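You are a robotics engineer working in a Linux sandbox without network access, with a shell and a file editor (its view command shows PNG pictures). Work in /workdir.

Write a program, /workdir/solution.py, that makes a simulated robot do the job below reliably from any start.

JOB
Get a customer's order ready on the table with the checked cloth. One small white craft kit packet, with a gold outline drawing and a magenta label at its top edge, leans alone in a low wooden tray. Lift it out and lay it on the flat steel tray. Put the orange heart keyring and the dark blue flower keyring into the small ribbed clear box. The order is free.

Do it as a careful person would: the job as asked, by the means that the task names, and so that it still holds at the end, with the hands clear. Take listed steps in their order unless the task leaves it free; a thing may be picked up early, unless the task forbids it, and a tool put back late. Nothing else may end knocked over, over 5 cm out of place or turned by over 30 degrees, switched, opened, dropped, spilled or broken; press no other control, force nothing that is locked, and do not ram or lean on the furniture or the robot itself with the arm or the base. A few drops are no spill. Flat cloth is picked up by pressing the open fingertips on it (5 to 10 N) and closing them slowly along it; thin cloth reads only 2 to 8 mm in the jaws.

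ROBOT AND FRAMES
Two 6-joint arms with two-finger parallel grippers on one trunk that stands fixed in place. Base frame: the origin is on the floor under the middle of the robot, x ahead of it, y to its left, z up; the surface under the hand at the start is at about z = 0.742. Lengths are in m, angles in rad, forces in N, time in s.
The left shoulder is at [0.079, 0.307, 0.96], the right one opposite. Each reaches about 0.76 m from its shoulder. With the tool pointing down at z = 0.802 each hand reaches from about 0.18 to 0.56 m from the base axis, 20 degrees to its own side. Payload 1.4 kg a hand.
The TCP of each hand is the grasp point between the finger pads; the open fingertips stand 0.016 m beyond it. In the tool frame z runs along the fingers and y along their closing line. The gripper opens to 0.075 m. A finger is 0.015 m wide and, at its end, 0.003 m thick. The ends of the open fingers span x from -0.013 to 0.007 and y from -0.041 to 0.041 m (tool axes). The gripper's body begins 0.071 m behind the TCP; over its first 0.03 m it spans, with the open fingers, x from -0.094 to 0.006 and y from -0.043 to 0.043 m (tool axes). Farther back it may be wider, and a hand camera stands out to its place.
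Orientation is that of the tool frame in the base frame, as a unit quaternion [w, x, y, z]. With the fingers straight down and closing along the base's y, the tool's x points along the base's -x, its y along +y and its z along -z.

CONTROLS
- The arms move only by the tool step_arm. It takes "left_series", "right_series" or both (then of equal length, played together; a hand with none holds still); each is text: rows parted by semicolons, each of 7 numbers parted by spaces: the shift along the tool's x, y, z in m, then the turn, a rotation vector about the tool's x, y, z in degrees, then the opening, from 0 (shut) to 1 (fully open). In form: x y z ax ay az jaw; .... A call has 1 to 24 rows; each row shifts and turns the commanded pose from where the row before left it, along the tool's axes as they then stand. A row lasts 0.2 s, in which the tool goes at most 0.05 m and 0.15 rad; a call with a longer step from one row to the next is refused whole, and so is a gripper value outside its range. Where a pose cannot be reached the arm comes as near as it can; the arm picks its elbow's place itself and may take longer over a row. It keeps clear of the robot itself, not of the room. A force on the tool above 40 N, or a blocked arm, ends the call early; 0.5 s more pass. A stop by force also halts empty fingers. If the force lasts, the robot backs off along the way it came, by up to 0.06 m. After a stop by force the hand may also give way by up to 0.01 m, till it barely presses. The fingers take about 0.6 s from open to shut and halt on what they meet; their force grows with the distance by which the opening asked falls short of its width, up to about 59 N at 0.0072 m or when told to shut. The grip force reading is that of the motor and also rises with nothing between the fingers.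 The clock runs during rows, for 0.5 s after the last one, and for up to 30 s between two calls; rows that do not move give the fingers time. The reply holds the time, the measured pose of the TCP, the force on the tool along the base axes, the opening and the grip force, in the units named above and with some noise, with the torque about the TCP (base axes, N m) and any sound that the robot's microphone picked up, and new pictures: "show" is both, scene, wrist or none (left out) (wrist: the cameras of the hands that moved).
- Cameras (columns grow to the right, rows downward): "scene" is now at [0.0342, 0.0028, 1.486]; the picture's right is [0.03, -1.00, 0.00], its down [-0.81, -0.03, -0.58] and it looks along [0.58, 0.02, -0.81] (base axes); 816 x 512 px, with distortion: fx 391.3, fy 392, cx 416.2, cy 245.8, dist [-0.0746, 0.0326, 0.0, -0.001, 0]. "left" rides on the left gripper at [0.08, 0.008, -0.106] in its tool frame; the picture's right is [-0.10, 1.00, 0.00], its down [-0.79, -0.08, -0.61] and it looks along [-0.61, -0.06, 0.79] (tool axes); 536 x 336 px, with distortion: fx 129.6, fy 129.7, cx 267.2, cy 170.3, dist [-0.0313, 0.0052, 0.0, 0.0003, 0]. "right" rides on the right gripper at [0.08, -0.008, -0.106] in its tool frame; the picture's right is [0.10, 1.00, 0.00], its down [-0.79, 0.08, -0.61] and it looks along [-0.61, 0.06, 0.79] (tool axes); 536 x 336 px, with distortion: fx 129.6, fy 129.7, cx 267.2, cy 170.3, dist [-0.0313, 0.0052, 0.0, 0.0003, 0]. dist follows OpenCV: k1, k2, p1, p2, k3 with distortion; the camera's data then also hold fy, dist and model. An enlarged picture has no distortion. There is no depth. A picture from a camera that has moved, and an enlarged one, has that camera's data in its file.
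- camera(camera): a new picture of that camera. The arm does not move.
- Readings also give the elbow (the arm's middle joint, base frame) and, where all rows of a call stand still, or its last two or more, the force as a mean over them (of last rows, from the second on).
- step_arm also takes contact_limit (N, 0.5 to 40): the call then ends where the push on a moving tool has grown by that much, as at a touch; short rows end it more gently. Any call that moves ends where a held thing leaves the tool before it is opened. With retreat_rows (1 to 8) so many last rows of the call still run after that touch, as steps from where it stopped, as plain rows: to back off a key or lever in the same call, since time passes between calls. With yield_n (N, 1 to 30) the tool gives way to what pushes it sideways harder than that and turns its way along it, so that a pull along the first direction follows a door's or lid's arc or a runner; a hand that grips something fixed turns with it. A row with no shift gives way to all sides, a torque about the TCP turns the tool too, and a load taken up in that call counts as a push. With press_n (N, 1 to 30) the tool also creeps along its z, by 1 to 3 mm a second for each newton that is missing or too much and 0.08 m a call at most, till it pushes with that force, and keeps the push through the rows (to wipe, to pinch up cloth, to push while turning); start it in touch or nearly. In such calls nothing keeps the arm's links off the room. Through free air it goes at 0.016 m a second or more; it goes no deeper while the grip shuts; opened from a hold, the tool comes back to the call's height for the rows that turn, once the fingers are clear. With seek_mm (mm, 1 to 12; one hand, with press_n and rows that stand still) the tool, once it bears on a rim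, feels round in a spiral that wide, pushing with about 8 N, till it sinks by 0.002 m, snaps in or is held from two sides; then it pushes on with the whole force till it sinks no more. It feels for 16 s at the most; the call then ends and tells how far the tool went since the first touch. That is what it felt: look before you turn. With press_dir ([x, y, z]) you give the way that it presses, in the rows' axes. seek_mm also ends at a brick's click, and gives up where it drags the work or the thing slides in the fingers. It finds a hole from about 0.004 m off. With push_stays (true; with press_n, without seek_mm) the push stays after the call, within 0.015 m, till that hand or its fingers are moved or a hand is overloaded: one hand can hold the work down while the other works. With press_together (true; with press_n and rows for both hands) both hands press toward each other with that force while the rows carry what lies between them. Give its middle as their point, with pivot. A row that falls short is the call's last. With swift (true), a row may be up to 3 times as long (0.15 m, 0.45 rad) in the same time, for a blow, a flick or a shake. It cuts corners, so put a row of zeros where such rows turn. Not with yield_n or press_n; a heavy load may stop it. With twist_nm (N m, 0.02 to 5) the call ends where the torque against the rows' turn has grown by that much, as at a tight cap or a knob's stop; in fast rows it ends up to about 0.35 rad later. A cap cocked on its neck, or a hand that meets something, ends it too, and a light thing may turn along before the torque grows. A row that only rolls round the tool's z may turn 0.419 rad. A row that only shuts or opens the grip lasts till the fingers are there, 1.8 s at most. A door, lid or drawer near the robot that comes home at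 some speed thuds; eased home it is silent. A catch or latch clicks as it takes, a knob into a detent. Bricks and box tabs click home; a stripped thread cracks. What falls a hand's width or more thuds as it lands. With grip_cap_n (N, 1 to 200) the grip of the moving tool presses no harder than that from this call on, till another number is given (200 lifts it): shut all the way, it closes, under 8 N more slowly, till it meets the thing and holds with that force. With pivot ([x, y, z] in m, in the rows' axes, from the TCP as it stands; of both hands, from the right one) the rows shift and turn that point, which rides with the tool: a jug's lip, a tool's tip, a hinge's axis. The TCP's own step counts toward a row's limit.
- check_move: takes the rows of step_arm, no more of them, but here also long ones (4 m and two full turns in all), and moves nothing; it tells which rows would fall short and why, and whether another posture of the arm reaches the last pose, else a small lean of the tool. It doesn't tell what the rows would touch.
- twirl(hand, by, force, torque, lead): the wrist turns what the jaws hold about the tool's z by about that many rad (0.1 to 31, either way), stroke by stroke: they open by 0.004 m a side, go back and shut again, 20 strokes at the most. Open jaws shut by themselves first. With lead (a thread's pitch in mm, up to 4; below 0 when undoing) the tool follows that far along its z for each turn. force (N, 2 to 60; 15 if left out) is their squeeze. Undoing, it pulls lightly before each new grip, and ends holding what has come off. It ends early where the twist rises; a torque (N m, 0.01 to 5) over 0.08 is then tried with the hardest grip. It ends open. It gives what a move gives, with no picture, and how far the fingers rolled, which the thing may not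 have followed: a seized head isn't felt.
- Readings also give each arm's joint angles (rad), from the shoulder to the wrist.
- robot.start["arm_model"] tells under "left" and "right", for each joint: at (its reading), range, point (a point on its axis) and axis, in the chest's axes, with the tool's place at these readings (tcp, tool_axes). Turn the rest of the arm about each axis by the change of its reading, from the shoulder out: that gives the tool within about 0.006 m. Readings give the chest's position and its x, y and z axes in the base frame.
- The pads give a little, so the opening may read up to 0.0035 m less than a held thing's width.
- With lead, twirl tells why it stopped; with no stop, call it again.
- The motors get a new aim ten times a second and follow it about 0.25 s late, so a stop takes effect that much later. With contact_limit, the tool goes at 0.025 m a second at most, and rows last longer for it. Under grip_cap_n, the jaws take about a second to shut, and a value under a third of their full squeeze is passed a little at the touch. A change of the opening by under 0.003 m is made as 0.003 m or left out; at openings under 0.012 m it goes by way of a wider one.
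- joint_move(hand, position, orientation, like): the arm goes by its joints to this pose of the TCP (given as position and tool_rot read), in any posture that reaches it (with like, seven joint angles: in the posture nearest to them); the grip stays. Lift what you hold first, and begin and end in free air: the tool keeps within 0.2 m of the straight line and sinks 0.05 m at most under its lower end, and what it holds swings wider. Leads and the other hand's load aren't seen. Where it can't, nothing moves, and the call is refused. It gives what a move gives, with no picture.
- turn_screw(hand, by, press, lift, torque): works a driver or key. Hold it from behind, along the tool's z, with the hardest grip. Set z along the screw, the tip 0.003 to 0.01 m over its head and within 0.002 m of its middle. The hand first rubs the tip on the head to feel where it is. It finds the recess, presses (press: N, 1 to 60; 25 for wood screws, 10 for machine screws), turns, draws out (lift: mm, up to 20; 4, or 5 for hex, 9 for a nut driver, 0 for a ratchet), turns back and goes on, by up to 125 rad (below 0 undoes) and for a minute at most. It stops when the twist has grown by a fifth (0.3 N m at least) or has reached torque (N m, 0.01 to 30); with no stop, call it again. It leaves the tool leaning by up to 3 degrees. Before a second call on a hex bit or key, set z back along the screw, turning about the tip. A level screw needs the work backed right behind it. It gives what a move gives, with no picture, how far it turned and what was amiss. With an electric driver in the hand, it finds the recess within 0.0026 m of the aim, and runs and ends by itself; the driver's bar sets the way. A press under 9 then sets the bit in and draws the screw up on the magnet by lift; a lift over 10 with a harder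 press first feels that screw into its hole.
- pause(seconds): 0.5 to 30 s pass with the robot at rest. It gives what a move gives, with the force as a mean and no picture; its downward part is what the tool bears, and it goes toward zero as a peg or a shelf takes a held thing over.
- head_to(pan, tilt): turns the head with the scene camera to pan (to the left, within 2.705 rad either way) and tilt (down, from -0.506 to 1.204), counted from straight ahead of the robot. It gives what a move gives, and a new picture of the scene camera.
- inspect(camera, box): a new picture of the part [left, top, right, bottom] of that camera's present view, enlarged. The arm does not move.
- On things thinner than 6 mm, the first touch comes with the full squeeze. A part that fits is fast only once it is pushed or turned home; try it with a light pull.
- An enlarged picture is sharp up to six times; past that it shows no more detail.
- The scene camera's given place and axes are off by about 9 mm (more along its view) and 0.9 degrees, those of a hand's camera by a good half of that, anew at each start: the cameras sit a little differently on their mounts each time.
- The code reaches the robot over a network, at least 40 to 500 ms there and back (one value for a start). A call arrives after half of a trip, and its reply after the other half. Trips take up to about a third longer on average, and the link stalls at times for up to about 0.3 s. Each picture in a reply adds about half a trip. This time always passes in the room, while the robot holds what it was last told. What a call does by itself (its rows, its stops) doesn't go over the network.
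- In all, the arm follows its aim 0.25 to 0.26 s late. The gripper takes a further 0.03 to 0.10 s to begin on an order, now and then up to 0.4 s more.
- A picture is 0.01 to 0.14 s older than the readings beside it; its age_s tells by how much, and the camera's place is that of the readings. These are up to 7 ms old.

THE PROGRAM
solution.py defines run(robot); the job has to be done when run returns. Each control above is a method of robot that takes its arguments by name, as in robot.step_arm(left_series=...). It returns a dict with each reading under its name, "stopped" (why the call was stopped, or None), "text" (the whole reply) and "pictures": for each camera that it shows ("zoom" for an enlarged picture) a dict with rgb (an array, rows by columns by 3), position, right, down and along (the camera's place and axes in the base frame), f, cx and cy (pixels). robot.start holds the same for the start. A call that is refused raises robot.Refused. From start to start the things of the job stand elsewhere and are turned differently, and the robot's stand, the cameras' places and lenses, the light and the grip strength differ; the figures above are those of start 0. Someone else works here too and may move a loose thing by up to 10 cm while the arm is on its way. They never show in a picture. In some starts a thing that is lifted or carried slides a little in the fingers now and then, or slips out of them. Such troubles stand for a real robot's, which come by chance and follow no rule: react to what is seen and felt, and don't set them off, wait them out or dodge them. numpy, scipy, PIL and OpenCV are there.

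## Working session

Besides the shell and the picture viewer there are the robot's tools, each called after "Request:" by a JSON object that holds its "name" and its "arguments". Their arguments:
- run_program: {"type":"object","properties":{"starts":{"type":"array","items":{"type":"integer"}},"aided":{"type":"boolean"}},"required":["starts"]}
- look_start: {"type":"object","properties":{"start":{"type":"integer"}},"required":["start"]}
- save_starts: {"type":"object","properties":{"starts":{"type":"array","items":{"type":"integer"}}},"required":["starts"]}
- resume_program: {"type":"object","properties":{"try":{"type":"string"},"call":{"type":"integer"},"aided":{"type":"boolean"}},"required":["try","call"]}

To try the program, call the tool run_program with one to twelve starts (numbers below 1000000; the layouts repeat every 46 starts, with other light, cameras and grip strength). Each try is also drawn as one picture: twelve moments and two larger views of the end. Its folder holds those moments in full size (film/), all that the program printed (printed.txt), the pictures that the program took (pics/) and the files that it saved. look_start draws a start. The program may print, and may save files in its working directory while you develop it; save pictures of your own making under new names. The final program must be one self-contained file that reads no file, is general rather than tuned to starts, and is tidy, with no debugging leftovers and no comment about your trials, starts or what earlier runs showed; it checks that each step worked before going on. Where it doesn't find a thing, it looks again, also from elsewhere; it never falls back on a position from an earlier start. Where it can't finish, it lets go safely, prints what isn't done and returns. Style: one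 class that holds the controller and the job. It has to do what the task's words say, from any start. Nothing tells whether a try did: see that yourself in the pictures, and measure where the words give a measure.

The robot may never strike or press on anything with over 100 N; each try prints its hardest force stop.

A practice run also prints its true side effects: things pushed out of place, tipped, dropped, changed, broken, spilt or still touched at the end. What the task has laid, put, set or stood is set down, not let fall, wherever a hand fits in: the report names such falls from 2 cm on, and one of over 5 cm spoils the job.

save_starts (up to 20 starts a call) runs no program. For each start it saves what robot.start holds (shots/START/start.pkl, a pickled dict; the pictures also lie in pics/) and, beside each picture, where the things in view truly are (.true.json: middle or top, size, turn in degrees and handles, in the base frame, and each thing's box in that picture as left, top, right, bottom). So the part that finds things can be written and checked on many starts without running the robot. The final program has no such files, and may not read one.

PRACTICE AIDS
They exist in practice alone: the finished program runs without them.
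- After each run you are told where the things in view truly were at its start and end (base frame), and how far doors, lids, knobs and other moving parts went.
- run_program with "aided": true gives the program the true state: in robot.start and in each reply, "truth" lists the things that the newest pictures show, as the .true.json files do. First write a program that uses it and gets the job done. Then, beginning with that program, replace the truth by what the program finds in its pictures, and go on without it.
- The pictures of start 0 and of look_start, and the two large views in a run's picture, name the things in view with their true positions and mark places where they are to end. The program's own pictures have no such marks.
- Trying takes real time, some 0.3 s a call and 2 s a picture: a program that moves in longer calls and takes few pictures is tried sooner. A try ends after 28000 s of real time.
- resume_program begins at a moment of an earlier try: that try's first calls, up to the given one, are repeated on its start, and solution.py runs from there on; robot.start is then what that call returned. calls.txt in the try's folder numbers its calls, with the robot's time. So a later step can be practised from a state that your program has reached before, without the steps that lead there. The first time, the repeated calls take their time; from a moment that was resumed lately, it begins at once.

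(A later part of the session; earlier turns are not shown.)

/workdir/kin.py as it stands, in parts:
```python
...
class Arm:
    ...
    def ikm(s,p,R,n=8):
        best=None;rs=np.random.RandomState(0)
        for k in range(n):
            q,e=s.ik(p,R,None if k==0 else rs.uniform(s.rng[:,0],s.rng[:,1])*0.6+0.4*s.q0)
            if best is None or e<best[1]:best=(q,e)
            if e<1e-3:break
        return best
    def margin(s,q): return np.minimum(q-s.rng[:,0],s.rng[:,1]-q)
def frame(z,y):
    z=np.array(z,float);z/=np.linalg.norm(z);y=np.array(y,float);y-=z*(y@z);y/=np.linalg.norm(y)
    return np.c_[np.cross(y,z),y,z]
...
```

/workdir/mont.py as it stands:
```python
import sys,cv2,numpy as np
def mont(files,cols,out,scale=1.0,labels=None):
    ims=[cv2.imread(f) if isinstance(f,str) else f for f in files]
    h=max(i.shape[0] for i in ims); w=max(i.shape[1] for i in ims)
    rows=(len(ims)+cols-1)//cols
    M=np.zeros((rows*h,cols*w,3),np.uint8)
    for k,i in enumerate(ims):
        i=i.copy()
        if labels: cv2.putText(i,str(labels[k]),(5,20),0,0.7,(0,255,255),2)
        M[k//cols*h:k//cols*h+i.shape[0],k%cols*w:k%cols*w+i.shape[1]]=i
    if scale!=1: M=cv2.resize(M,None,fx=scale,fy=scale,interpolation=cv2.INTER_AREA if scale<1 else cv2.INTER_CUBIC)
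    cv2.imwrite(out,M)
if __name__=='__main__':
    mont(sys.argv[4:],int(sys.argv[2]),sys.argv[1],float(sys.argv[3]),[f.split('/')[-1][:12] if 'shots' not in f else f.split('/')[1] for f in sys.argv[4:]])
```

```bash
cd /workdir
cat > g2.py <<'E'
from kin import *
np.set_printoptions(precision=2,suppress=True,linewidth=200)
L,Rr=Arm('left'),Arm('right')
t=np.radians(37.3);n=np.array([0,np.sin(t),np.cos(t)]);dn=np.array([0,np.cos(t),-np.sin(t)]);ex=np.array([1.,0,0])
top=np.array([0.52,0.217,0.827])-0.1275*dn
offs=[(-.05,0),(-.05,.05),(0,0),(0,.1),(.05,0),(.05,.05),(.05,.1),(-.05,.1)]
def test(name,arm,p,z,y):
    for sg in(1,-1):
        out=[]
        R=frame(z,sg*np.array(y))
        for o in offs:
            q,e=arm.ikm(p+[*o,0],R,3); m=arm.margin(q)
            out.append('  X%.3f'%e if e>1e-3 else '%.2f(j%d)'%(m.min(),m.argmin()+1))
        print(name,'cam',R[:,0],' '.join(out))
for a in (90,75,60,45):
    r=np.radians(a);test(f'top R a={a}',Rr,top+0.01*dn-0.03*ex,np.cos(r)*ex+np.sin(r)*dn,n)
for a in (0,15,30,45,60):
    r=np.radians(a);test(f'side L a={a}',L,top+0.12*dn-0.09*ex,np.cos(r)*ex+np.sin(r)*dn,n)
for a in (30,45,60):
    r=np.radians(a);test(f'side R a={a}',Rr,top+0.12*dn-0.09*ex,np.cos(r)*ex+np.sin(r)*dn,n)
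for a in (45,60,75):
    r=np.radians(a);test(f'corner L a={a}',L,top+0.015*dn-0.115*ex,np.cos(r)*ex+np.sin(r)*dn,n)
for arm,nm in((L,'L'),(Rr,'R')):
  for h in (-45,-30,-15,0,15):
    r=np.radians(h);pi=np.radians(10);test(f'place {nm} h={h}',arm,np.array([0.385,0.0 if h>-20 else 0.07,0.785]),[np.cos(r)*np.cos(pi),np.sin(r)*np.cos(pi),-np.sin(pi)],[0,0,1])
E
python3 g2.py
```

```text
top R a=90 cam [-1.  0. -0.] 0.82(j5) 0.87(j5) 0.63(j3)   X0.041   X0.034   X0.055   X0.080 0.21(j3)
top R a=90 cam [ 1. -0.  0.]   X0.407   X0.422   X0.394   X0.423   X0.327   X0.399   X0.365   X0.435
top R a=75 cam [-0.97  0.21 -0.16] 1.06(j5) 1.01(j6) 1.02(j5) 0.54(j3) 0.79(j3)   X0.002   X0.033 0.96(j6)
top R a=75 cam [ 0.97 -0.21  0.16] 0.02(j6) 0.07(j6)   X0.006 0.06(j6)   X0.016   X0.005 0.02(j6) 0.11(j6)
top R a=60 cam [-0.87  0.4  -0.3 ] 0.97(j6) 0.93(j6) 1.01(j6) 0.93(j6) 1.04(j6) 0.99(j3) 0.55(j3) 0.89(j6)
top R a=60 cam [ 0.87 -0.4   0.3 ] 0.10(j6) 0.14(j6) 0.06(j6) 0.13(j6) 0.02(j6) 0.05(j6) 0.09(j6) 0.17(j6)
top R a=45 cam [-0.71  0.56 -0.43] 0.93(j6) 0.89(j6) 0.96(j6) 0.90(j6) 0.99(j6) 0.96(j6) 0.93(j6) 0.86(j6)
top R a=45 cam [ 0.71 -0.56  0.43] 0.14(j6) 0.16(j6) 0.09(j6) 0.15(j6) 0.06(j6) 0.09(j6) 0.11(j6) 0.19(j6)
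side L a=0 cam [ 0.    0.8  -0.61]   X0.259   X0.322   X0.208   X0.285   X0.131   X0.173   X0.202   X0.430
side L a=0 cam [ 0.   -0.8   0.61]   X0.215   X0.600   X0.630   X0.430   X0.376   X0.371   X0.344   X0.202
side L a=15 cam [-0.26  0.77 -0.59]   X0.043   X0.115   X0.014   X0.100 0.08(j4)   X0.009   X0.033   X0.173
side L a=15 cam [ 0.26 -0.77  0.59]   X0.544   X0.220   X0.318   X0.359   X0.168   X0.204   X0.203   X0.628
side L a=30 cam [-0.5   0.69 -0.52] 0.44(j3) 0.29(j3) 0.54(j5) 0.28(j4) 0.62(j5) 0.53(j4) 0.40(j4) 0.16(j4)
side L a=30 cam [ 0.5  -0.69  0.52]   X0.135   X0.245   X0.104   X0.167   X0.091   X0.071   X0.066   X0.209
side L a=45 cam [-0.71  0.56 -0.43] 0.44(j5) 0.50(j5) 0.48(j5) 0.59(j3) 0.52(j5) 0.59(j5) 0.69(j5) 0.41(j3)
side L a=45 cam [ 0.71 -0.56  0.43]   X0.182   X0.173   X0.193   X0.105   X0.166   X0.129   X0.097   X0.117
side L a=60 cam [-0.87  0.4  -0.3 ] 0.52(j5) 0.52(j5) 0.52(j5) 0.57(j5) 0.52(j5) 0.55(j5) 0.59(j5) 0.55(j5)
side L a=60 cam [ 0.87 -0.4   0.3 ]   X0.096   X0.151   X0.137   X0.180   X0.169   X0.211   X0.166   X0.201
side R a=30 cam [-0.5   0.69 -0.52] 0.82(j6) 0.80(j6) 0.87(j6) 0.78(j2) 0.90(j6) 0.87(j2) 0.59(j3) 0.78(j6)
side R a=30 cam [ 0.5  -0.69  0.52] 0.22(j6) 0.24(j6) 0.17(j6)   X0.012 0.13(j6) 0.15(j6)   X0.031 0.26(j6)
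side R a=45 cam [-0.71  0.56 -0.43] 0.82(j6) 0.80(j6) 0.86(j6) 0.81(j6) 0.90(j6) 0.87(j6) 0.54(j3) 0.78(j6)
side R a=45 cam [ 0.71 -0.56  0.43] 0.24(j6) 0.26(j6) 0.19(j6) 0.23(j6) 0.15(j6) 0.17(j6)   X0.006 0.28(j6)
side R a=60 cam [-0.87  0.4  -0.3 ] 0.85(j6) 0.82(j6) 0.90(j6) 0.77(j3) 0.93(j6) 0.84(j2)   X0.012 0.80(j6)
side R a=60 cam [ 0.87 -0.4   0.3 ] 0.22(j6) 0.24(j6) 0.17(j6) 0.22(j6) 0.13(j6) 0.15(j6) 0.18(j6) 0.26(j6)
corner L a=45 cam [-0.71  0.56 -0.43] 0.41(j5) 0.41(j5) 0.41(j5) 0.48(j5) 0.43(j5) 0.46(j5) 0.52(j5) 0.43(j5)
corner L a=45 cam [ 0.71 -0.56  0.43]   X0.060   X0.107   X0.122   X0.193   X0.172   X0.208   X0.164   X0.171
corner L a=60 cam [-0.87  0.4  -0.3 ] 0.22(j4) 0.44(j4) 0.26(j4) 0.52(j5) 0.28(j4) 0.52(j5) 0.53(j5) 0.52(j5)
corner L a=60 cam [ 0.87 -0.4   0.3 ]   X0.017   X0.046   X0.054   X0.134   X0.088   X0.125   X0.169   X0.089
corner L a=75 cam [-0.97  0.21 -0.16]   X0.032 0.10(j4)   X0.060 0.28(j4)   X0.061   X0.007 0.24(j4) 0.29(j4)
corner L a=75 cam [ 0.97 -0.21  0.16] 0.00(j6)   X0.021   X0.024   X0.078   X0.045   X0.070   X0.102   X0.049
place L h=-45 cam [0.71 0.71 0.  ]   X0.325   X0.545   X0.248   X0.345   X0.131   X0.182   X0.207   X0.478
place L h=-45 cam [-0.71 -0.71  0.  ]   X0.275   X0.263   X0.136   X0.106   X0.054   X0.055   X0.040   X0.201
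place L h=-30 cam [0.5  0.87 0.  ]   X0.220   X0.336   X0.166   X0.361   X0.102   X0.175   X0.255   X0.598
place L h=-30 cam [-0.5  -0.87 -0.  ]   X0.341   X0.428   X0.231   X0.263   X0.112   X0.134   X0.131   X0.398
place L h=-15 cam [0.26 0.97 0.  ] 0.01(j4)   X0.056 0.03(j4)   X0.116 0.10(j4)   X0.021   X0.075   X0.138
place L h=-15 cam [-0.26 -0.97 -0.  ]   X0.130   X0.279   X0.091   X0.297   X0.044   X0.103   X0.167   X0.410
place L h=0 cam [-0.  1.  0.] 0.32(j5) 0.20(j4) 0.36(j4)   X0.020 0.36(j4) 0.17(j4)   X0.004   X0.017
place L h=0 cam [ 0. -1. -0.]   X0.001   X0.094   X0.008   X0.200 0.03(j4)   X0.051   X0.122   X0.256
place L h=15 cam [-0.26  0.97 -0.  ] 0.15(j5) 0.17(j5) 0.21(j5) 0.31(j5) 0.29(j5) 0.34(j5) 0.33(j4) 0.20(j5)
place L h=15 cam [ 0.26 -0.97  0.  ]   X0.131   X0.081   X0.036   X0.031 0.03(j6) 0.12(j6)   X0.023   X0.033
place R h=-45 cam [0.71 0.71 0.  ]   X0.384   X0.339   X0.322   X0.315   X0.298   X0.299   X0.310   X0.325
place R h=-45 cam [-0.71 -0.71  0.  ]   X0.157   X0.162   X0.157   X0.178   X0.117   X0.157   X0.115   X0.175
place R h=-30 cam [0.5  0.87 0.  ]   X0.390   X0.306   X0.358   X0.279   X0.269   X0.314   X0.270   X0.293
place R h=-30 cam [-0.5  -0.87 -0.  ]   X0.102   X0.107   X0.037   X0.106   X0.032   X0.080   X0.120   X0.139
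place R h=-15 cam [0.26 0.97 0.  ]   X0.131   X0.177   X0.036   X0.104 0.03(j6)   X0.015   X0.038   X0.216
place R h=-15 cam [-0.26 -0.97 -0.  ] 0.15(j5) 0.14(j5) 0.21(j5) 0.16(j5) 0.29(j5) 0.25(j5) 0.21(j5) 0.14(j5)
place R h=0 cam [-0.  1.  0.] 0.00(j4) 0.04(j6)   X0.008 0.12(j6) 0.03(j4) 0.22(j4) 0.20(j6)   X0.004
place R h=0 cam [ 0. -1. -0.] 0.32(j5) 0.29(j5) 0.36(j4) 0.35(j5) 0.36(j4) 0.48(j5) 0.44(j5) 0.27(j5)
place R h=15 cam [-0.26  0.97 -0.  ]   X0.130   X0.041   X0.091 0.11(j4)   X0.044 0.03(j4) 0.19(j4) 0.08(j4)
place R h=15 cam [ 0.26 -0.97  0.  ] 0.01(j4) 0.22(j4) 0.03(j4) 0.41(j4) 0.10(j4) 0.27(j4) 0.45(j4) 0.42(j4)
```

```bash
mkdir -p /workdir/dev; cd /workdir
cat > dev/base.py <<'E'
import numpy as np, cv2, pickle
from scipy.spatial.transform import Rotation as Rot
np.set_printoptions(precision=4,suppress=True,linewidth=200)
IDX=[0,1,3,4,5,6]
def unit(v):
    v=np.asarray(v,float);return v/np.linalg.norm(v)
def rv(v): return Rot.from_rotvec(v).as_matrix()
def lg(R): return Rot.from_matrix(R).as_rotvec()
def frame(z,y):
    z=unit(z);y=np.asarray(y,float);y=unit(y-z*(y@z));return np.c_[np.cross(y,z),y,z]
def down(yaw=0,tilt=0):
    return rv([0,0,yaw])@rv([0,-tilt,0])@np.diag([-1.,1,-1])
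class Arm:
    def __init__(s,side,d):
        m=d['arm_model'][side]
        s.q0=np.array(m['at'])[IDX]; s.rng=np.array(m['range'])[IDX]
        c=np.array(d['chest position'])
        s.pt=np.array(m['point'])[IDX]+c; s.ax=np.array(m['axis'])[IDX]; s.ax/=np.linalg.norm(s.ax,axis=1)[:,None]
        s.p0=np.array(m['tcp'])+c; s.R0=Rot.from_matrix(np.array(m['tool_axes']).T).as_matrix()
    def fk(s,q,full=False):
        R=np.eye(3);t=np.zeros(3);P=[];A=[]
        rs=Rot.from_rotvec(s.ax*(q-s.q0)[:,None]).as_matrix()
        for i in range(6):
            P.append(R@s.pt[i]+t);A.append(R@s.ax[i]);r=rs[i]
            t=t+R@(s.pt[i]-r@s.pt[i]);R=R@r
        p=R@s.p0+t;Rt=R@s.R0
        return (p,Rt,np.array(P),np.array(A)) if full else (p,Rt)
    def ik(s,p,R,q=None,it=60):
        q=s.q0.copy() if q is None else np.array(q,float)
        for _ in range(it):
            pp,RR,P,A=s.fk(q,True)
            e=np.r_[p-pp,0.2*lg(R@RR.T)]
            if np.linalg.norm(e)<1e-5:break
            J=np.r_[np.cross(A,pp-P).T,0.2*A.T]
            dq=J.T@np.linalg.solve(J@J.T+1e-5*np.eye(6),e)
            dq*=min(1,0.4/np.abs(dq).max())
            q=np.clip(q+dq,s.rng[:,0]+0.02,s.rng[:,1]-0.02)
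        return q,np.linalg.norm(e)
class Base:
    def __init__(s,robot):
        s.robot=robot;s.r=robot.start;s.log=[];s.n=0
        import os
        d=robot.start if 'arm_model' in robot.start else None
        s.arm={h:Arm(h,d) for h in('left','right')}
        s.cmd={h:s.pose(h) for h in s.arm};s.jaw={h:1.0 for h in s.arm}
    def pose(s,h):
        w,x,y,z=s.r[h+'_tool_rot'];return np.array(s.r[h+'_position']),Rot.from_quat([x,y,z,w]).as_matrix()
    def q(s,h): return np.array(s.r[h+'_joint angles'])[IDX]
    def take(s,r,tag=''):
        if 'left_position' in r:s.r=r
        if r.get('pictures'): s.log.append(dict(tag=tag,r={k:v for k,v in s.r.items() if k not in('pictures','truth')},pics=r['pictures'],truth=r.get('truth'),cmd=dict(s.cmd)))
        return r
    def save(s): pickle.dump(s.log,open('log.pkl','wb'))
    def play(s,h,poses,jaw=None,**kw):
        if jaw is not None:s.jaw[h]=jaw
        for k in range(0,len(poses),24):
            p,R=s.cmd[h];rows=[]
            for pn,Rn in poses[k:k+24]:
                rows.append(' '.join('%.5f'%v for v in np.r_[R.T@(pn-p),np.degrees(lg(R.T@Rn)),s.jaw[h]]));p,R=pn,Rn
            r=s.take(s.robot.step_arm(**{h+'_series':';'.join(rows)},**kw));s.cmd[h]=(p,R)
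            if r['stopped'] or 'out of reach' in r['text']:
                print('STOP',r['stopped'],r['text'][-400:]);s.cmd[h]=s.pose(h);return False
        return True
    def line(s,h,p,R=None,step=0.04,turn=0.12,**kw):
        p0,R0=s.cmd[h];R=R0 if R is None else R;p=np.asarray(p,float);w=lg(R0.T@R)
        n=max(1,int(np.ceil(max(np.linalg.norm(p-p0)/step,np.linalg.norm(w)/turn))))
        return s.play(h,[(p0+(p-p0)*k/n,R0@rv(w*k/n)) for k in range(1,n+1)],**kw)
    def joints(s,h,p,R,seed=None,**kw):
        a=s.arm[h];q0,_=a.ik(*s.cmd[h],s.q(h));q1,e=a.ik(np.asarray(p,float),R,q0 if seed is None else seed)
        if e>1e-3:print('IK short',e,q1)
        n=1
        while True:
            P=[s.cmd[h]]+[a.fk(q0+(q1-q0)*k/n) for k in range(1,n+1)]
            if all(np.linalg.norm(b[0]-c[0])<0.045 and np.linalg.norm(lg(b[1].T@c[1]))<0.135 for b,c in zip(P,P[1:])):break
            n+=1
        return s.play(h,P[1:],**kw)
    def grip(s,h,jaw,**kw): return s.play(h,[s.cmd[h]],jaw=jaw,**kw)
    def state(s,h,tag=''):
        p,R=s.pose(h);pc,Rc=s.cmd[h]
        print(tag,'t',s.r['time_s'],h,'p',p,'lag mm',np.round(1e3*(p-pc),1),'deg',np.round(np.degrees(lg(R@Rc.T)),1),'F',s.r[h+'_ft_force'],'open',s.r[h+'_opening'],s.r[h+'_finger_force'],'q',s.q(h))
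    def cam(s,c,tag=''): return s.take(s.robot.camera(camera=c),tag)['pictures'][c]
    def zoom(s,c,box,tag=''): return s.take(s.robot.inspect(camera=c,box=[int(v) for v in box]),tag)['pictures']['zoom']
    def project(s,c,P):
        Q=(np.atleast_2d(P)-c['position'])@np.c_[c['right'],c['down'],c['along']];x=Q[:,:2]/Q[:,2:]
        if 'dist' in c:
            r2=(x**2).sum(1,keepdims=True);x=x*(1+c['dist'][0]*r2+c['dist'][1]*r2*r2)
        return x*[c['f'],c.get('fy',c['f'])]+[c['cx'],c['cy']]
    def zoom_at(s,name,c,P,half,tag=''):
        u,v=s.project(c,P)[0];return s.zoom(name,[u-half*1.6,v-half,u+half*1.6,v+half],tag)
    def true(s,name):
        for t in s.robot.start['truth']:
            if t['name']==name and t['centre'][2]<0.9:return t
E
cat > dev/exp1.py <<'E'
def run(robot):
    s=Base(robot)
    s.joints('right',[0.2,-0.52,0.98],down(-1.0));s.state('right')
    c=s.take(robot.head_to(pan=-0.1,tilt=0.95),'head')['pictures']['scene']
    T=np.array(s.true('bun tray')['centre'])
    s.zoom_at('scene',c,T+[0,-0.23,0],75,'area')
    s.zoom_at('scene',c,s.true('ribbed clear box')['centre'],43,'box')
    s.zoom_at('scene',c,T+[0,0.1,0.05],100,'trays')
    B=np.array(s.true('ribbed clear box')['centre'])
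    s.joints('right',[T[0]-0.08,T[1]-0.25,0.93],down(0,0.15));s.state('right')
    s.cam('right','over')
    s.joints('right',B+[0,0,0.09],down(0,0.25));s.state('right')
    c=s.cam('right','box')
    s.zoom_at('right',c,B,65,'boxhand')
    for n in('heart keyring','flower keyring'):
        K=np.array(s.true(n)['centre'])
        s.line('right',K+[0,0,0.11],down(0,0.35))
        s.line('right',K+[0,0,0.05],down(0,0.35));s.state('right',n)
        c=s.cam('right',n)
        s.line('right',K+[0,0,0.11],down(0,0.35))
    s.save()
E
cat dev/base.py dev/exp1.py > solution.py
```

```text
(no output)
```

Request:
{"name": "run_program", "arguments": {"starts": [0,1,2,7,13,22], "aided": true}}

```text
start 0: the program ran to its end; ended at 17 s after 18 calls; force stops 0; side effects: none; picture: runs/004_start0/film.png
truly, at the start (base frame, m): bird small batik kit middle [0.529, 0.217, 0.827], turned 180.0 degrees; bun tray middle [0.5, 0.0, 0.751], turned 180.0 degrees; heart keyring middle [0.361, -0.199, 0.745], turned -116.0 degrees; ribbed clear box middle [0.405, -0.338, 0.767], turned -125.0 degrees; flower keyring middle [0.538, -0.186, 0.745], turned -65.0 degrees; wooden small kit tray middle [0.51, 0.22, 0.82], turned 180.0 degrees; heart keyring middle [0.688, -0.136, 0.949], turned -141.0 degrees; wooden big kit tray middle [0.685, 0.515, 1.03], turned 180.0 degrees; star keyring middle [0.689, -0.138, 1.169], turned -141.0 degrees; fish large batik kit middle [0.685, 0.477, 1.106], turned 180.0 degrees; butterfly large batik kit middle [0.685, 0.486, 1.104], turned 180.0 degrees; flower large batik kit middle [0.685, 0.469, 1.111], turned 180.0 degrees; turtle large batik kit middle [0.685, 0.46, 1.119], turned 180.0 degrees; star keyring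 middle [0.735, -0.194, 0.949], turned -141.0 degrees; pegboard stand middle [0.756, -0.205, 1.06], turned 129.0 degrees
truly, at the end (base frame, m): bird small batik kit middle [0.529, 0.217, 0.827], turned 180.0 degrees; bun tray middle [0.5, 0.0, 0.751], turned 180.0 degrees; heart keyring middle [0.361, -0.199, 0.745], turned -116.0 degrees; ribbed clear box middle [0.405, -0.338, 0.767], turned -125.0 degrees; flower keyring middle [0.538, -0.186, 0.745], turned -65.0 degrees; heart keyring middle [0.688, -0.136, 0.949], turned -141.0 degrees; star keyring middle [0.735, -0.194, 0.949], turned -141.0 degrees; flower keyring middle [0.778, -0.25, 0.949], turned -141.0 degrees; pegboard stand middle [0.756, -0.205, 1.06], turned 129.0 degrees; star keyring middle [0.689, -0.138, 1.169], turned -141.0 degrees; wooden small kit tray middle [0.51, 0.22, 0.82], turned 180.0 degrees; wooden big kit tray middle [0.685, 0.515, 1.03], turned 180.0 degrees; heart keyring middle [0.778, -0.248, 1.169], turned -141.0 degrees; fish large batik kit middle [0.685, 0.477, 1.106], turned 180.0 degrees; butterfly large batik kit middle [0.685, 0.486, 1.104], turned 180.0 degrees; flower large batik kit middle [0.685, 0.469, 1.111], turned 180.0 degrees
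 t 2.2 right p [ 0.1988 -0.5237  0.9831] lag mm [-1.2 -3.7  3.1] deg [-0.5  0.  -0.2] F [2.6, -2.6, 2.7] open 0.075 0.1 q [-1.011  0.127  1.677  1.33   1.576 -0.009]
 t 6.9 right p [ 0.4175 -0.2511  0.9295] lag mm [-2.5 -1.1 -0.5] deg [0.5 0.2 0. ] F [-2.6, -0.2, -0.8] open 0.075 0.0 q [0.127 0.384 1.552 1.061 1.583 0.126]
 t 8.4 right p [ 0.4075 -0.3359  0.8559] lag mm [ 2.5  2.1 -1.1] deg [-0.3  0.4 -0.3] F [5.9, -0.3, -0.2] open 0.075 0.0 q [-0.099  0.337  1.925  0.639  1.553 -0.093]
heart keyring t 11.3 right p [ 0.3651 -0.2005  0.7991] lag mm [ 4.1 -1.5  4.1] deg [ 0.3 -0.3  0.1] F [1.3, 1.3, 3.1] open 0.075 0.0 q [0.328 0.293 2.272 0.236 1.677 0.311]
flower keyring t 15.3 right p [ 0.5403 -0.1834  0.8025] lag mm [2.3 2.6 7.5] deg [-0.1 -0.7 -0.2] F [-5.0, -0.7, 2.0] open 0.075 0.0 q [0.248 0.841 1.344 0.604 1.66  0.236]

start 1: the program ran to its end; ended at 18 s after 18 calls; force stops 0; side effects: none; picture: runs/004_start1/film.png
truly, at the start (base frame, m): bird small batik kit middle [0.529, 0.217, 0.827], turned 180.0 degrees; bun tray middle [0.5, 0.0, 0.751], turned 180.0 degrees; heart keyring middle [0.463, -0.143, 0.745], turned 90.0 degrees; ribbed clear box middle [0.386, -0.346, 0.767], turned 112.0 degrees; flower keyring middle [0.534, -0.234, 0.745], turned -102.0 degrees; wooden small kit tray middle [0.51, 0.22, 0.82], turned 180.0 degrees; wooden big kit tray middle [0.685, 0.515, 1.03], turned 180.0 degrees; fish large batik kit middle [0.685, 0.477, 1.106], turned 180.0 degrees; butterfly large batik kit middle [0.685, 0.486, 1.104], turned 180.0 degrees; flower large batik kit middle [0.685, 0.469, 1.111], turned 180.0 degrees; turtle large batik kit middle [0.685, 0.46, 1.119], turned 180.0 degrees; heart keyring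 middle [0.688, -0.136, 0.949], turned -141.0 degrees; star keyring middle [0.689, -0.138, 1.169], turned -141.0 degrees
truly, at the end (base frame, m): bird small batik kit middle [0.529, 0.217, 0.827], turned 180.0 degrees; bun tray middle [0.5, 0.0, 0.751], turned 180.0 degrees; heart keyring middle [0.463, -0.143, 0.745], turned 90.0 degrees; ribbed clear box middle [0.386, -0.346, 0.767], turned 112.0 degrees; flower keyring middle [0.534, -0.234, 0.745], turned -102.0 degrees; heart keyring middle [0.688, -0.136, 0.949], turned -141.0 degrees; star keyring middle [0.735, -0.194, 0.949], turned -141.0 degrees; flower keyring middle [0.778, -0.25, 0.949], turned -141.0 degrees; pegboard stand middle [0.756, -0.205, 1.06], turned 129.0 degrees; wooden small kit tray middle [0.51, 0.22, 0.82], turned 180.0 degrees; star keyring middle [0.689, -0.138, 1.169], turned -141.0 degrees; wooden big kit tray middle [0.685, 0.515, 1.03], turned 180.0 degrees; heart keyring middle [0.778, -0.248, 1.169], turned -141.0 degrees; fish large batik kit middle [0.685, 0.477, 1.106], turned 180.0 degrees; butterfly large batik kit middle [0.685, 0.486, 1.104], turned 180.0 degrees; flower large batik kit middle [0.685, 0.469, 1.111], turned 180.0 degrees
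 t 2.4 right p [ 0.202  -0.5169  0.9818] lag mm [2.  3.1 1.8] deg [-0.3 -0.1 -0.3] F [0.2, 0.9, 0.7] open 0.075 0.1 q [-0.991  0.113  1.696  1.325  1.573  0.014]
 t 7.4 right p [ 0.4155 -0.2489  0.931 ] lag mm [-4.5  1.1  1. ] deg [0.1 0.2 0.2] F [-5.5, -0.3, -0.2] open 0.075 0.0 q [0.134 0.377 1.557 1.063 1.588 0.131]
 t 9.0 right p [ 0.3861 -0.345   0.8568] lag mm [ 0.1  1.  -0.2] deg [-0.3  0.3 -0. ] F [5.5, -0.3, 0.3] open 0.075 0.3 q [-0.133  0.265  2.016  0.618  1.546 -0.129]
heart keyring t 12.6 right p [ 0.4638 -0.1428  0.8011] lag mm [0.8 0.2 6.1] deg [ 0.6 -0.6  0.1] F [-0.2, 1.5, 1.6] open 0.075 0.0 q [0.382 0.634 1.723 0.447 1.695 0.361]
flower keyring t 16.3 right p [ 0.5365 -0.2356  0.8016] lag mm [ 2.5 -1.6  6.6] deg [-0.  -0.8 -0.5] F [0.4, 0.3, 2.8] open 0.075 0.1 q [0.141 0.787 1.452 0.541 1.625 0.138]

start 2: the program ran to its end; ended at 16 s after 18 calls; force stops 0; side effects: none; picture: runs/004_start2/film.png
truly, at the start (base frame, m): bird small batik kit middle [0.58, 0.267, 0.827], turned 180.0 degrees; bun tray middle [0.55, 0.05, 0.751], turned 180.0 degrees; heart keyring middle [0.446, -0.171, 0.745], turned 135.0 degrees; ribbed clear box middle [0.535, -0.279, 0.767], turned -120.0 degrees; flower keyring middle [0.56, -0.12, 0.745], turned 73.0 degrees; wooden small kit tray middle [0.56, 0.27, 0.82], turned 180.0 degrees
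truly, at the end (base frame, m): bird small batik kit middle [0.58, 0.267, 0.827], turned 180.0 degrees; bun tray middle [0.55, 0.05, 0.751], turned 180.0 degrees; heart keyring middle [0.446, -0.171, 0.745], turned 135.0 degrees; ribbed clear box middle [0.535, -0.279, 0.767], turned -120.0 degrees; flower keyring middle [0.56, -0.12, 0.745], turned 73.0 degrees; heart keyring middle [0.738, -0.086, 0.949], turned -141.0 degrees; star keyring middle [0.785, -0.144, 0.949], turned -141.0 degrees; flower keyring middle [0.828, -0.2, 0.949], turned -141.0 degrees; pegboard stand middle [0.806, -0.155, 1.06], turned 129.0 degrees; wooden small kit tray middle [0.56, 0.27, 0.82], turned 180.0 degrees; star keyring middle [0.739, -0.088, 1.169], turned -141.0 degrees; heart keyring middle [0.828, -0.198, 1.169], turned -141.0 degrees
 t 2.4 right p [ 0.1998 -0.5211  0.9843] lag mm [-0.2 -1.1  4.3] deg [-0.8 -0.3 -0.2] F [-1.5, 3.5, -0.6] open 0.075 0.0 q [-1.005  0.112  1.688  1.326  1.574 -0.002]
 t 7.5 right p [ 0.4667 -0.1986  0.9321] lag mm [-3.3  1.4  2.1] deg [ 0.2 -0.2  0.4] F [-9.4, -2.0, -3.1] open 0.075 0.0 q [0.232 0.62  1.185 1.187 1.6   0.225]
 t 8.8 right p [ 0.5342 -0.2788  0.8619] lag mm [-0.8  0.2  4.9] deg [-0.2 -0.4 -0.4] F [-5.5, 0.2, 0.2] open 0.075 0.0 q [0.045 0.789 1.183 0.913 1.587 0.049]
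heart keyring t 11.5 right p [ 0.4465 -0.1687  0.7997] lag mm [0.5 2.3 4.7] deg [ 0.4 -0.3  0.2] F [0.4, 0.3, 3.5] open 0.075 0.0 q [0.339 0.559 1.857 0.386 1.679 0.318]
flower keyring t 15.0 right p [ 0.5623 -0.1182  0.8033] lag mm [2.3 1.8 8.3] deg [ 0.4 -0.6  0.3] F [1.6, 0.4, 3.3] open 0.075 0.1 q [0.356 1.026 0.995 0.778 1.684 0.333]

start 7: the program ran to its end; ended at 19 s after 18 calls; force stops 0; side effects: none; picture: runs/004_start7/film.png
truly, at the start (base frame, m): bird small batik kit middle [0.58, 0.317, 0.827], turned 180.0 degrees; bun tray middle [0.55, 0.1, 0.751], turned 180.0 degrees; heart keyring middle [0.446, -0.076, 0.745], turned 86.0 degrees; ribbed clear box middle [0.453, -0.227, 0.767], turned 99.0 degrees; flower keyring middle [0.592, -0.038, 0.745], turned -99.0 degrees; wooden small kit tray middle [0.56, 0.32, 0.82], turned 180.0 degrees; heart keyring middle [0.738, -0.036, 0.949], turned -141.0 degrees
truly, at the end (base frame, m): bird small batik kit middle [0.58, 0.317, 0.827], turned 180.0 degrees; bun tray middle [0.55, 0.1, 0.751], turned 180.0 degrees; heart keyring middle [0.438, -0.146, 0.745], turned 112.0 degrees; ribbed clear box middle [0.453, -0.227, 0.767], turned 99.0 degrees; flower keyring middle [0.592, -0.038, 0.745], turned -99.0 degrees; heart keyring middle [0.738, -0.036, 0.949], turned -141.0 degrees; star keyring middle [0.785, -0.094, 0.949], turned -141.0 degrees; flower keyring middle [0.828, -0.15, 0.949], turned -141.0 degrees; pegboard stand middle [0.806, -0.105, 1.06], turned 129.0 degrees; wooden small kit tray middle [0.56, 0.32, 0.82], turned 180.0 degrees; star keyring middle [0.739, -0.038, 1.169], turned -141.0 degrees; heart keyring middle [0.828, -0.148, 1.169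], turned -141.0 degrees
 t 2.9 right p [ 0.1992 -0.5206  0.9802] lag mm [-0.8 -0.6  0.2] deg [-0.1  0.3  0.1] F [1.3, -0.3, -0.2] open 0.075 0.1 q [-1.004  0.126  1.691  1.326  1.576 -0.003]
 t 8.8 right p [ 0.469  -0.1493  0.9337] lag mm [-1.   0.7  3.7] deg [ 0.3 -0.2  0.5] F [2.9, 0.0, 1.3] open 0.075 0.0 q [0.337 0.7   1.047 1.246 1.616 0.328]
 t 10.6 right p [ 0.4545 -0.2273  0.8551] lag mm [ 1.5 -0.3 -1.9] deg [ 0.   0.2 -0.3] F [6.4, 0.6, 0.8] open 0.075 0.0 q [0.182 0.517 1.663 0.721 1.616 0.182]
heart keyring t 13.8 right p [ 0.4483 -0.0738  0.8007] lag mm [2.3 2.2 5.7] deg [ 0.5 -0.5  0.1] F [3.7, 2.2, 1.5] open 0.075 0.1 q [0.545 0.698 1.609 0.522 1.745 0.517]
STOP None 1.244, 1.738, 0.464]
right_elbow: [0.3, -0.1732, 1.041]
right hand out of reach, approached as far as the arm can: row 4 (row 4: the arm can't take that pose from this posture; short by 0.037 m and 0.0 rad)
right joints allow a turn about the tool's z of: [1.571, 0.0]
chest position: [0.0001, 0.0, 0.96]
chest axes: [[1.0, 0.0, 0.0], [0.0, 1.0, 0.0], [0.0, 0.0, 1.0]]
head pan, tilt: [-0.098, 0.949]
STOP None .243, 1.738, 0.464]
right_elbow: [0.3, -0.1728, 1.0389]
right hand out of reach, approached as far as the arm can: row 1 (row 1: the arm can't take that pose from this posture; short by 0.032 m and 0.0 rad)
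right joints allow a turn about the tool's z of: [1.571, 0.0]
chest position: [0.0001, 0.0, 0.96]
chest axes: [[1.0, 0.0, 0.0], [0.0, 1.0, 0.0], [0.0, 0.0, 1.0]]
head pan, tilt: [-0.098, 0.949]
flower keyring t 17.9 right p [ 0.5557 -0.0463  0.8564] lag mm [0. 0. 0.] deg [0. 0. 0.] F [-3.1, -0.4, 2.6] open 0.075 0.0 q [0.487 1.269 0.305 1.243 1.738 0.464]
STOP None 43, 1.738, 0.463]
right_elbow: [0.3, -0.1728, 1.0389]
right hand out of reach, approached as far as the arm can: row 1 (row 1: the arm can't take that pose from this posture; short by 0.038 m and 0.017 rad)
right joints allow a turn about the tool's z of: [1.571, 0.0]
chest position: [0.0001, 0.0, 0.96]
chest axes: [[1.0, 0.0, 0.0], [0.0, 1.0, 0.0], [0.0, 0.0, 1.0]]
head pan, tilt: [-0.098, 0.949]

start 13: the program ran to its end; ended at 16 s after 18 calls; force stops 0; side effects: none; picture: runs/004_start13/film.png
truly, at the start (base frame, m): bird small batik kit middle [0.479, 0.217, 0.827], turned 180.0 degrees; bun tray middle [0.45, 0.0, 0.751], turned 180.0 degrees; heart keyring middle [0.314, -0.272, 0.745], turned -22.0 degrees; ribbed clear box middle [0.437, -0.333, 0.767], turned -131.0 degrees; flower keyring middle [0.493, -0.198, 0.745], turned 33.0 degrees; wooden small kit tray middle [0.46, 0.22, 0.82], turned 180.0 degrees; wooden big kit tray middle [0.635, 0.515, 1.03], turned 180.0 degrees; fish large batik kit middle [0.635, 0.477, 1.106], turned 180.0 degrees; flower large batik kit middle [0.635, 0.469, 1.111], turned 180.0 degrees; butterfly large batik kit middle [0.635, 0.486, 1.104], turned 180.0 degrees; turtle large batik kit middle [0.635, 0.46, 1.119], turned 180.0 degrees; heart keyring middle [0.638, -0.136, 0.949], turned -141.0 degrees; star keyring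 middle [0.685, -0.194, 0.949], turned -141.0 degrees; framed drawing middle [0.7, 0.275, 0.93], turned 118.0 degrees; pegboard stand middle [0.706, -0.205, 1.06], turned 129.0 degrees; flower keyring middle [0.728, -0.25, 0.949], turned -141.0 degrees
truly, at the end (base frame, m): bird small batik kit middle [0.479, 0.217, 0.827], turned 180.0 degrees; bun tray middle [0.45, 0.0, 0.751], turned 180.0 degrees; heart keyring middle [0.314, -0.272, 0.745], turned -22.0 degrees; ribbed clear box middle [0.437, -0.333, 0.767], turned -131.0 degrees; flower keyring middle [0.493, -0.198, 0.745], turned 33.0 degrees; heart keyring middle [0.638, -0.136, 0.949], turned -141.0 degrees; star keyring middle [0.685, -0.194, 0.949], turned -141.0 degrees; flower keyring middle [0.728, -0.25, 0.949], turned -141.0 degrees; pegboard stand middle [0.706, -0.205, 1.06], turned 129.0 degrees; wooden small kit tray middle [0.46, 0.22, 0.82], turned 180.0 degrees; wooden big kit tray middle [0.635, 0.515, 1.03], turned 180.0 degrees; star keyring middle [0.639, -0.138, 1.169], turned -141.0 degrees; fish large batik kit middle [0.635, 0.477, 1.106], turned 180.0 degrees; flower large batik kit middle [0.635, 0.469, 1.111], turned 180.0 degrees; butterfly large batik kit middle [0.635, 0.486, 1.104], turned 180.0 degrees; turtle large batik kit middle [0.635, 0.46, 1.119], turned 180.0 degrees
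 t 2.2 right p [ 0.1993 -0.517   0.9804] lag mm [-0.7  3.   0.4] deg [ 0.   0.3 -0.2] F [-2.7, 5.6, -2.9] open 0.075 0.1 q [-0.998  0.115  1.702  1.328  1.574  0.003]
 t 6.8 right p [ 0.3718 -0.2488  0.9347] lag mm [1.8 1.2 4.7] deg [ 0.4 -0.4  0.1] F [0.4, -0.5, 1.7] open 0.075 0.1 q [0.15  0.201 1.77  1.016 1.587 0.148]
 t 8.2 right p [ 0.4377 -0.332   0.8611] lag mm [0.7 1.  4.1] deg [-0.4 -0.2 -0.2] F [4.3, 1.4, 1.5] open 0.075 0.1 q [-0.08   0.422  1.78   0.686  1.559 -0.075]
heart keyring t 11.1 right p [ 0.3168 -0.2714  0.799 ] lag mm [2.8 0.6 4. ] deg [ 0.3 -0.6  0.3] F [-2.8, -0.2, 3.7] open 0.075 0.1 q [0.115 0.084 2.543 0.155 1.604 0.105]
flower keyring t 15.1 right p [ 0.4954 -0.1969  0.8014] lag mm [2.4 1.1 6.4] deg [ 0.4 -0.6  0.3] F [0.9, 0.4, 2.5] open 0.075 0.0 q [0.239 0.675 1.649 0.464 1.648 0.222]

start 22: the program ran to its end; ended at 21 s after 18 calls; force stops 0; side effects: none; picture: runs/004_start22/film.png
truly, at the start (base frame, m): bird small batik kit middle [0.53, 0.267, 0.827], turned 180.0 degrees; bun tray middle [0.5, 0.05, 0.751], turned 180.0 degrees; heart keyring middle [0.388, -0.271, 0.745], turned 46.0 degrees; ribbed clear box middle [0.524, -0.213, 0.767], turned -80.0 degrees; flower keyring middle [0.553, -0.111, 0.745], turned -158.0 degrees; wooden small kit tray middle [0.51, 0.27, 0.82], turned 180.0 degrees; heart keyring middle [0.688, -0.086, 0.949], turned -141.0 degrees; wooden big kit tray middle [0.685, 0.565, 1.03], turned 180.0 degrees; star keyring middle [0.735, -0.144, 0.949], turned -141.0 degrees; turtle large batik kit middle [0.685, 0.51, 1.119], turned 180.0 degrees; flower large batik kit middle [0.685, 0.519, 1.111], turned 180.0 degrees; fish large batik kit middle [0.685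, 0.527, 1.106], turned 180.0 degrees; butterfly large batik kit middle [0.685, 0.536, 1.104], turned 180.0 degrees; star keyring middle [0.689, -0.088, 1.169], turned -141.0 degrees
truly, at the end (base frame, m): bird small batik kit middle [0.53, 0.267, 0.827], turned 180.0 degrees; bun tray middle [0.5, 0.05, 0.751], turned 180.0 degrees; heart keyring middle [0.388, -0.271, 0.745], turned 46.0 degrees; ribbed clear box middle [0.524, -0.213, 0.767], turned -80.0 degrees; flower keyring middle [0.553, -0.111, 0.745], turned -158.0 degrees; heart keyring middle [0.688, -0.086, 0.949], turned -141.0 degrees; star keyring middle [0.735, -0.144, 0.949], turned -141.0 degrees; flower keyring middle [0.778, -0.2, 0.949], turned -141.0 degrees; pegboard stand middle [0.756, -0.155, 1.06], turned 129.0 degrees; star keyring middle [0.689, -0.088, 1.169], turned -141.0 degrees; wooden small kit tray middle [0.51, 0.27, 0.82], turned 180.0 degrees; heart keyring middle [0.778, -0.198, 1.169], turned -141.0 degrees; wooden big kit tray middle [0.685, 0.565, 1.03], turned 180.0 degrees; turtle large batik kit middle [0.685, 0.51, 1.119], turned 180.0 degrees; flower large batik kit middle [0.685, 0.519, 1.111], turned 180.0 degrees; fish large batik kit middle [0.685, 0.527, 1.106], turned 180.0 degrees
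 t 2.3 right p [ 0.2008 -0.5231  0.9804] lag mm [ 0.8 -3.1  0.4] deg [0.3 0.2 0.1] F [2.3, -2.0, 0.6] open 0.0749 0.1 q [-1.007  0.14   1.676  1.332  1.573 -0.005]
 t 8.5 right p [ 0.4191 -0.2009  0.9341] lag mm [-0.9 -0.9  4.1] deg [0.3 0.1 0.4] F [-6.6, -2.4, -1.9] open 0.0749 0.1 q [0.255 0.426 1.473 1.098 1.602 0.248]
 t 10.4 right p [ 0.5232 -0.2109  0.8596] lag mm [-0.8  2.1  2.6] deg [ 0.3 -0.   0.2] F [-9.9, -2.3, -0.6] open 0.0749 0.0 q [0.188 0.785 1.199 0.911 1.611 0.18 ]
heart keyring t 14.2 right p [ 0.3909 -0.2696  0.7981] lag mm [2.9 1.4 3.1] deg [-0.2 -0.5 -0.2] F [0.0, -0.1, 3.0] open 0.0749 0.1 q [0.098 0.326 2.232 0.227 1.609 0.093]
flower keyring t 19.2 right p [ 0.5553 -0.1111  0.8035] lag mm [ 2.3 -0.1  8.5] deg [ 0.4 -0.7  0.3] F [1.4, -0.4, 2.3] open 0.0749 0.0 q [0.375 1.004 1.037 0.759 1.693 0.351]
```

```bash
cd /workdir; ls runs/004_start0; cat > show.py <<'E'
import sys,pickle,glob,cv2,numpy as np
from mont import mont
def load(run): return pickle.load(open(glob.glob(f'{run}/**/log.pkl',recursive=True)[0],'rb'))
if __name__=='__main__':
    # show.py cols scale tags(comma) runs...
    ims=[];lab=[]
    for run in sys.argv[4:]:
        for e in load(run):
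            if e['tag'] in sys.argv[3].split(',') or sys.argv[3]=='all':
                for c,p in e['pics'].items(): ims.append(p['rgb'][:,:,::-1].copy());lab.append(run.split('start')[-1]+' '+e['tag'])
    mont(ims,int(sys.argv[1]),'/tmp/m.png',float(sys.argv[2]),lab)
E
python3 show.py 2 0.9 area runs/004_*; cp /tmp/m.png /tmp/m2.png; python3 show.py 3 1 "box,boxhand" runs/004_start{0,1,2}
```

```text
calls.txt
film
film.png
log.pkl
pics
printed.txt
solution.py
```

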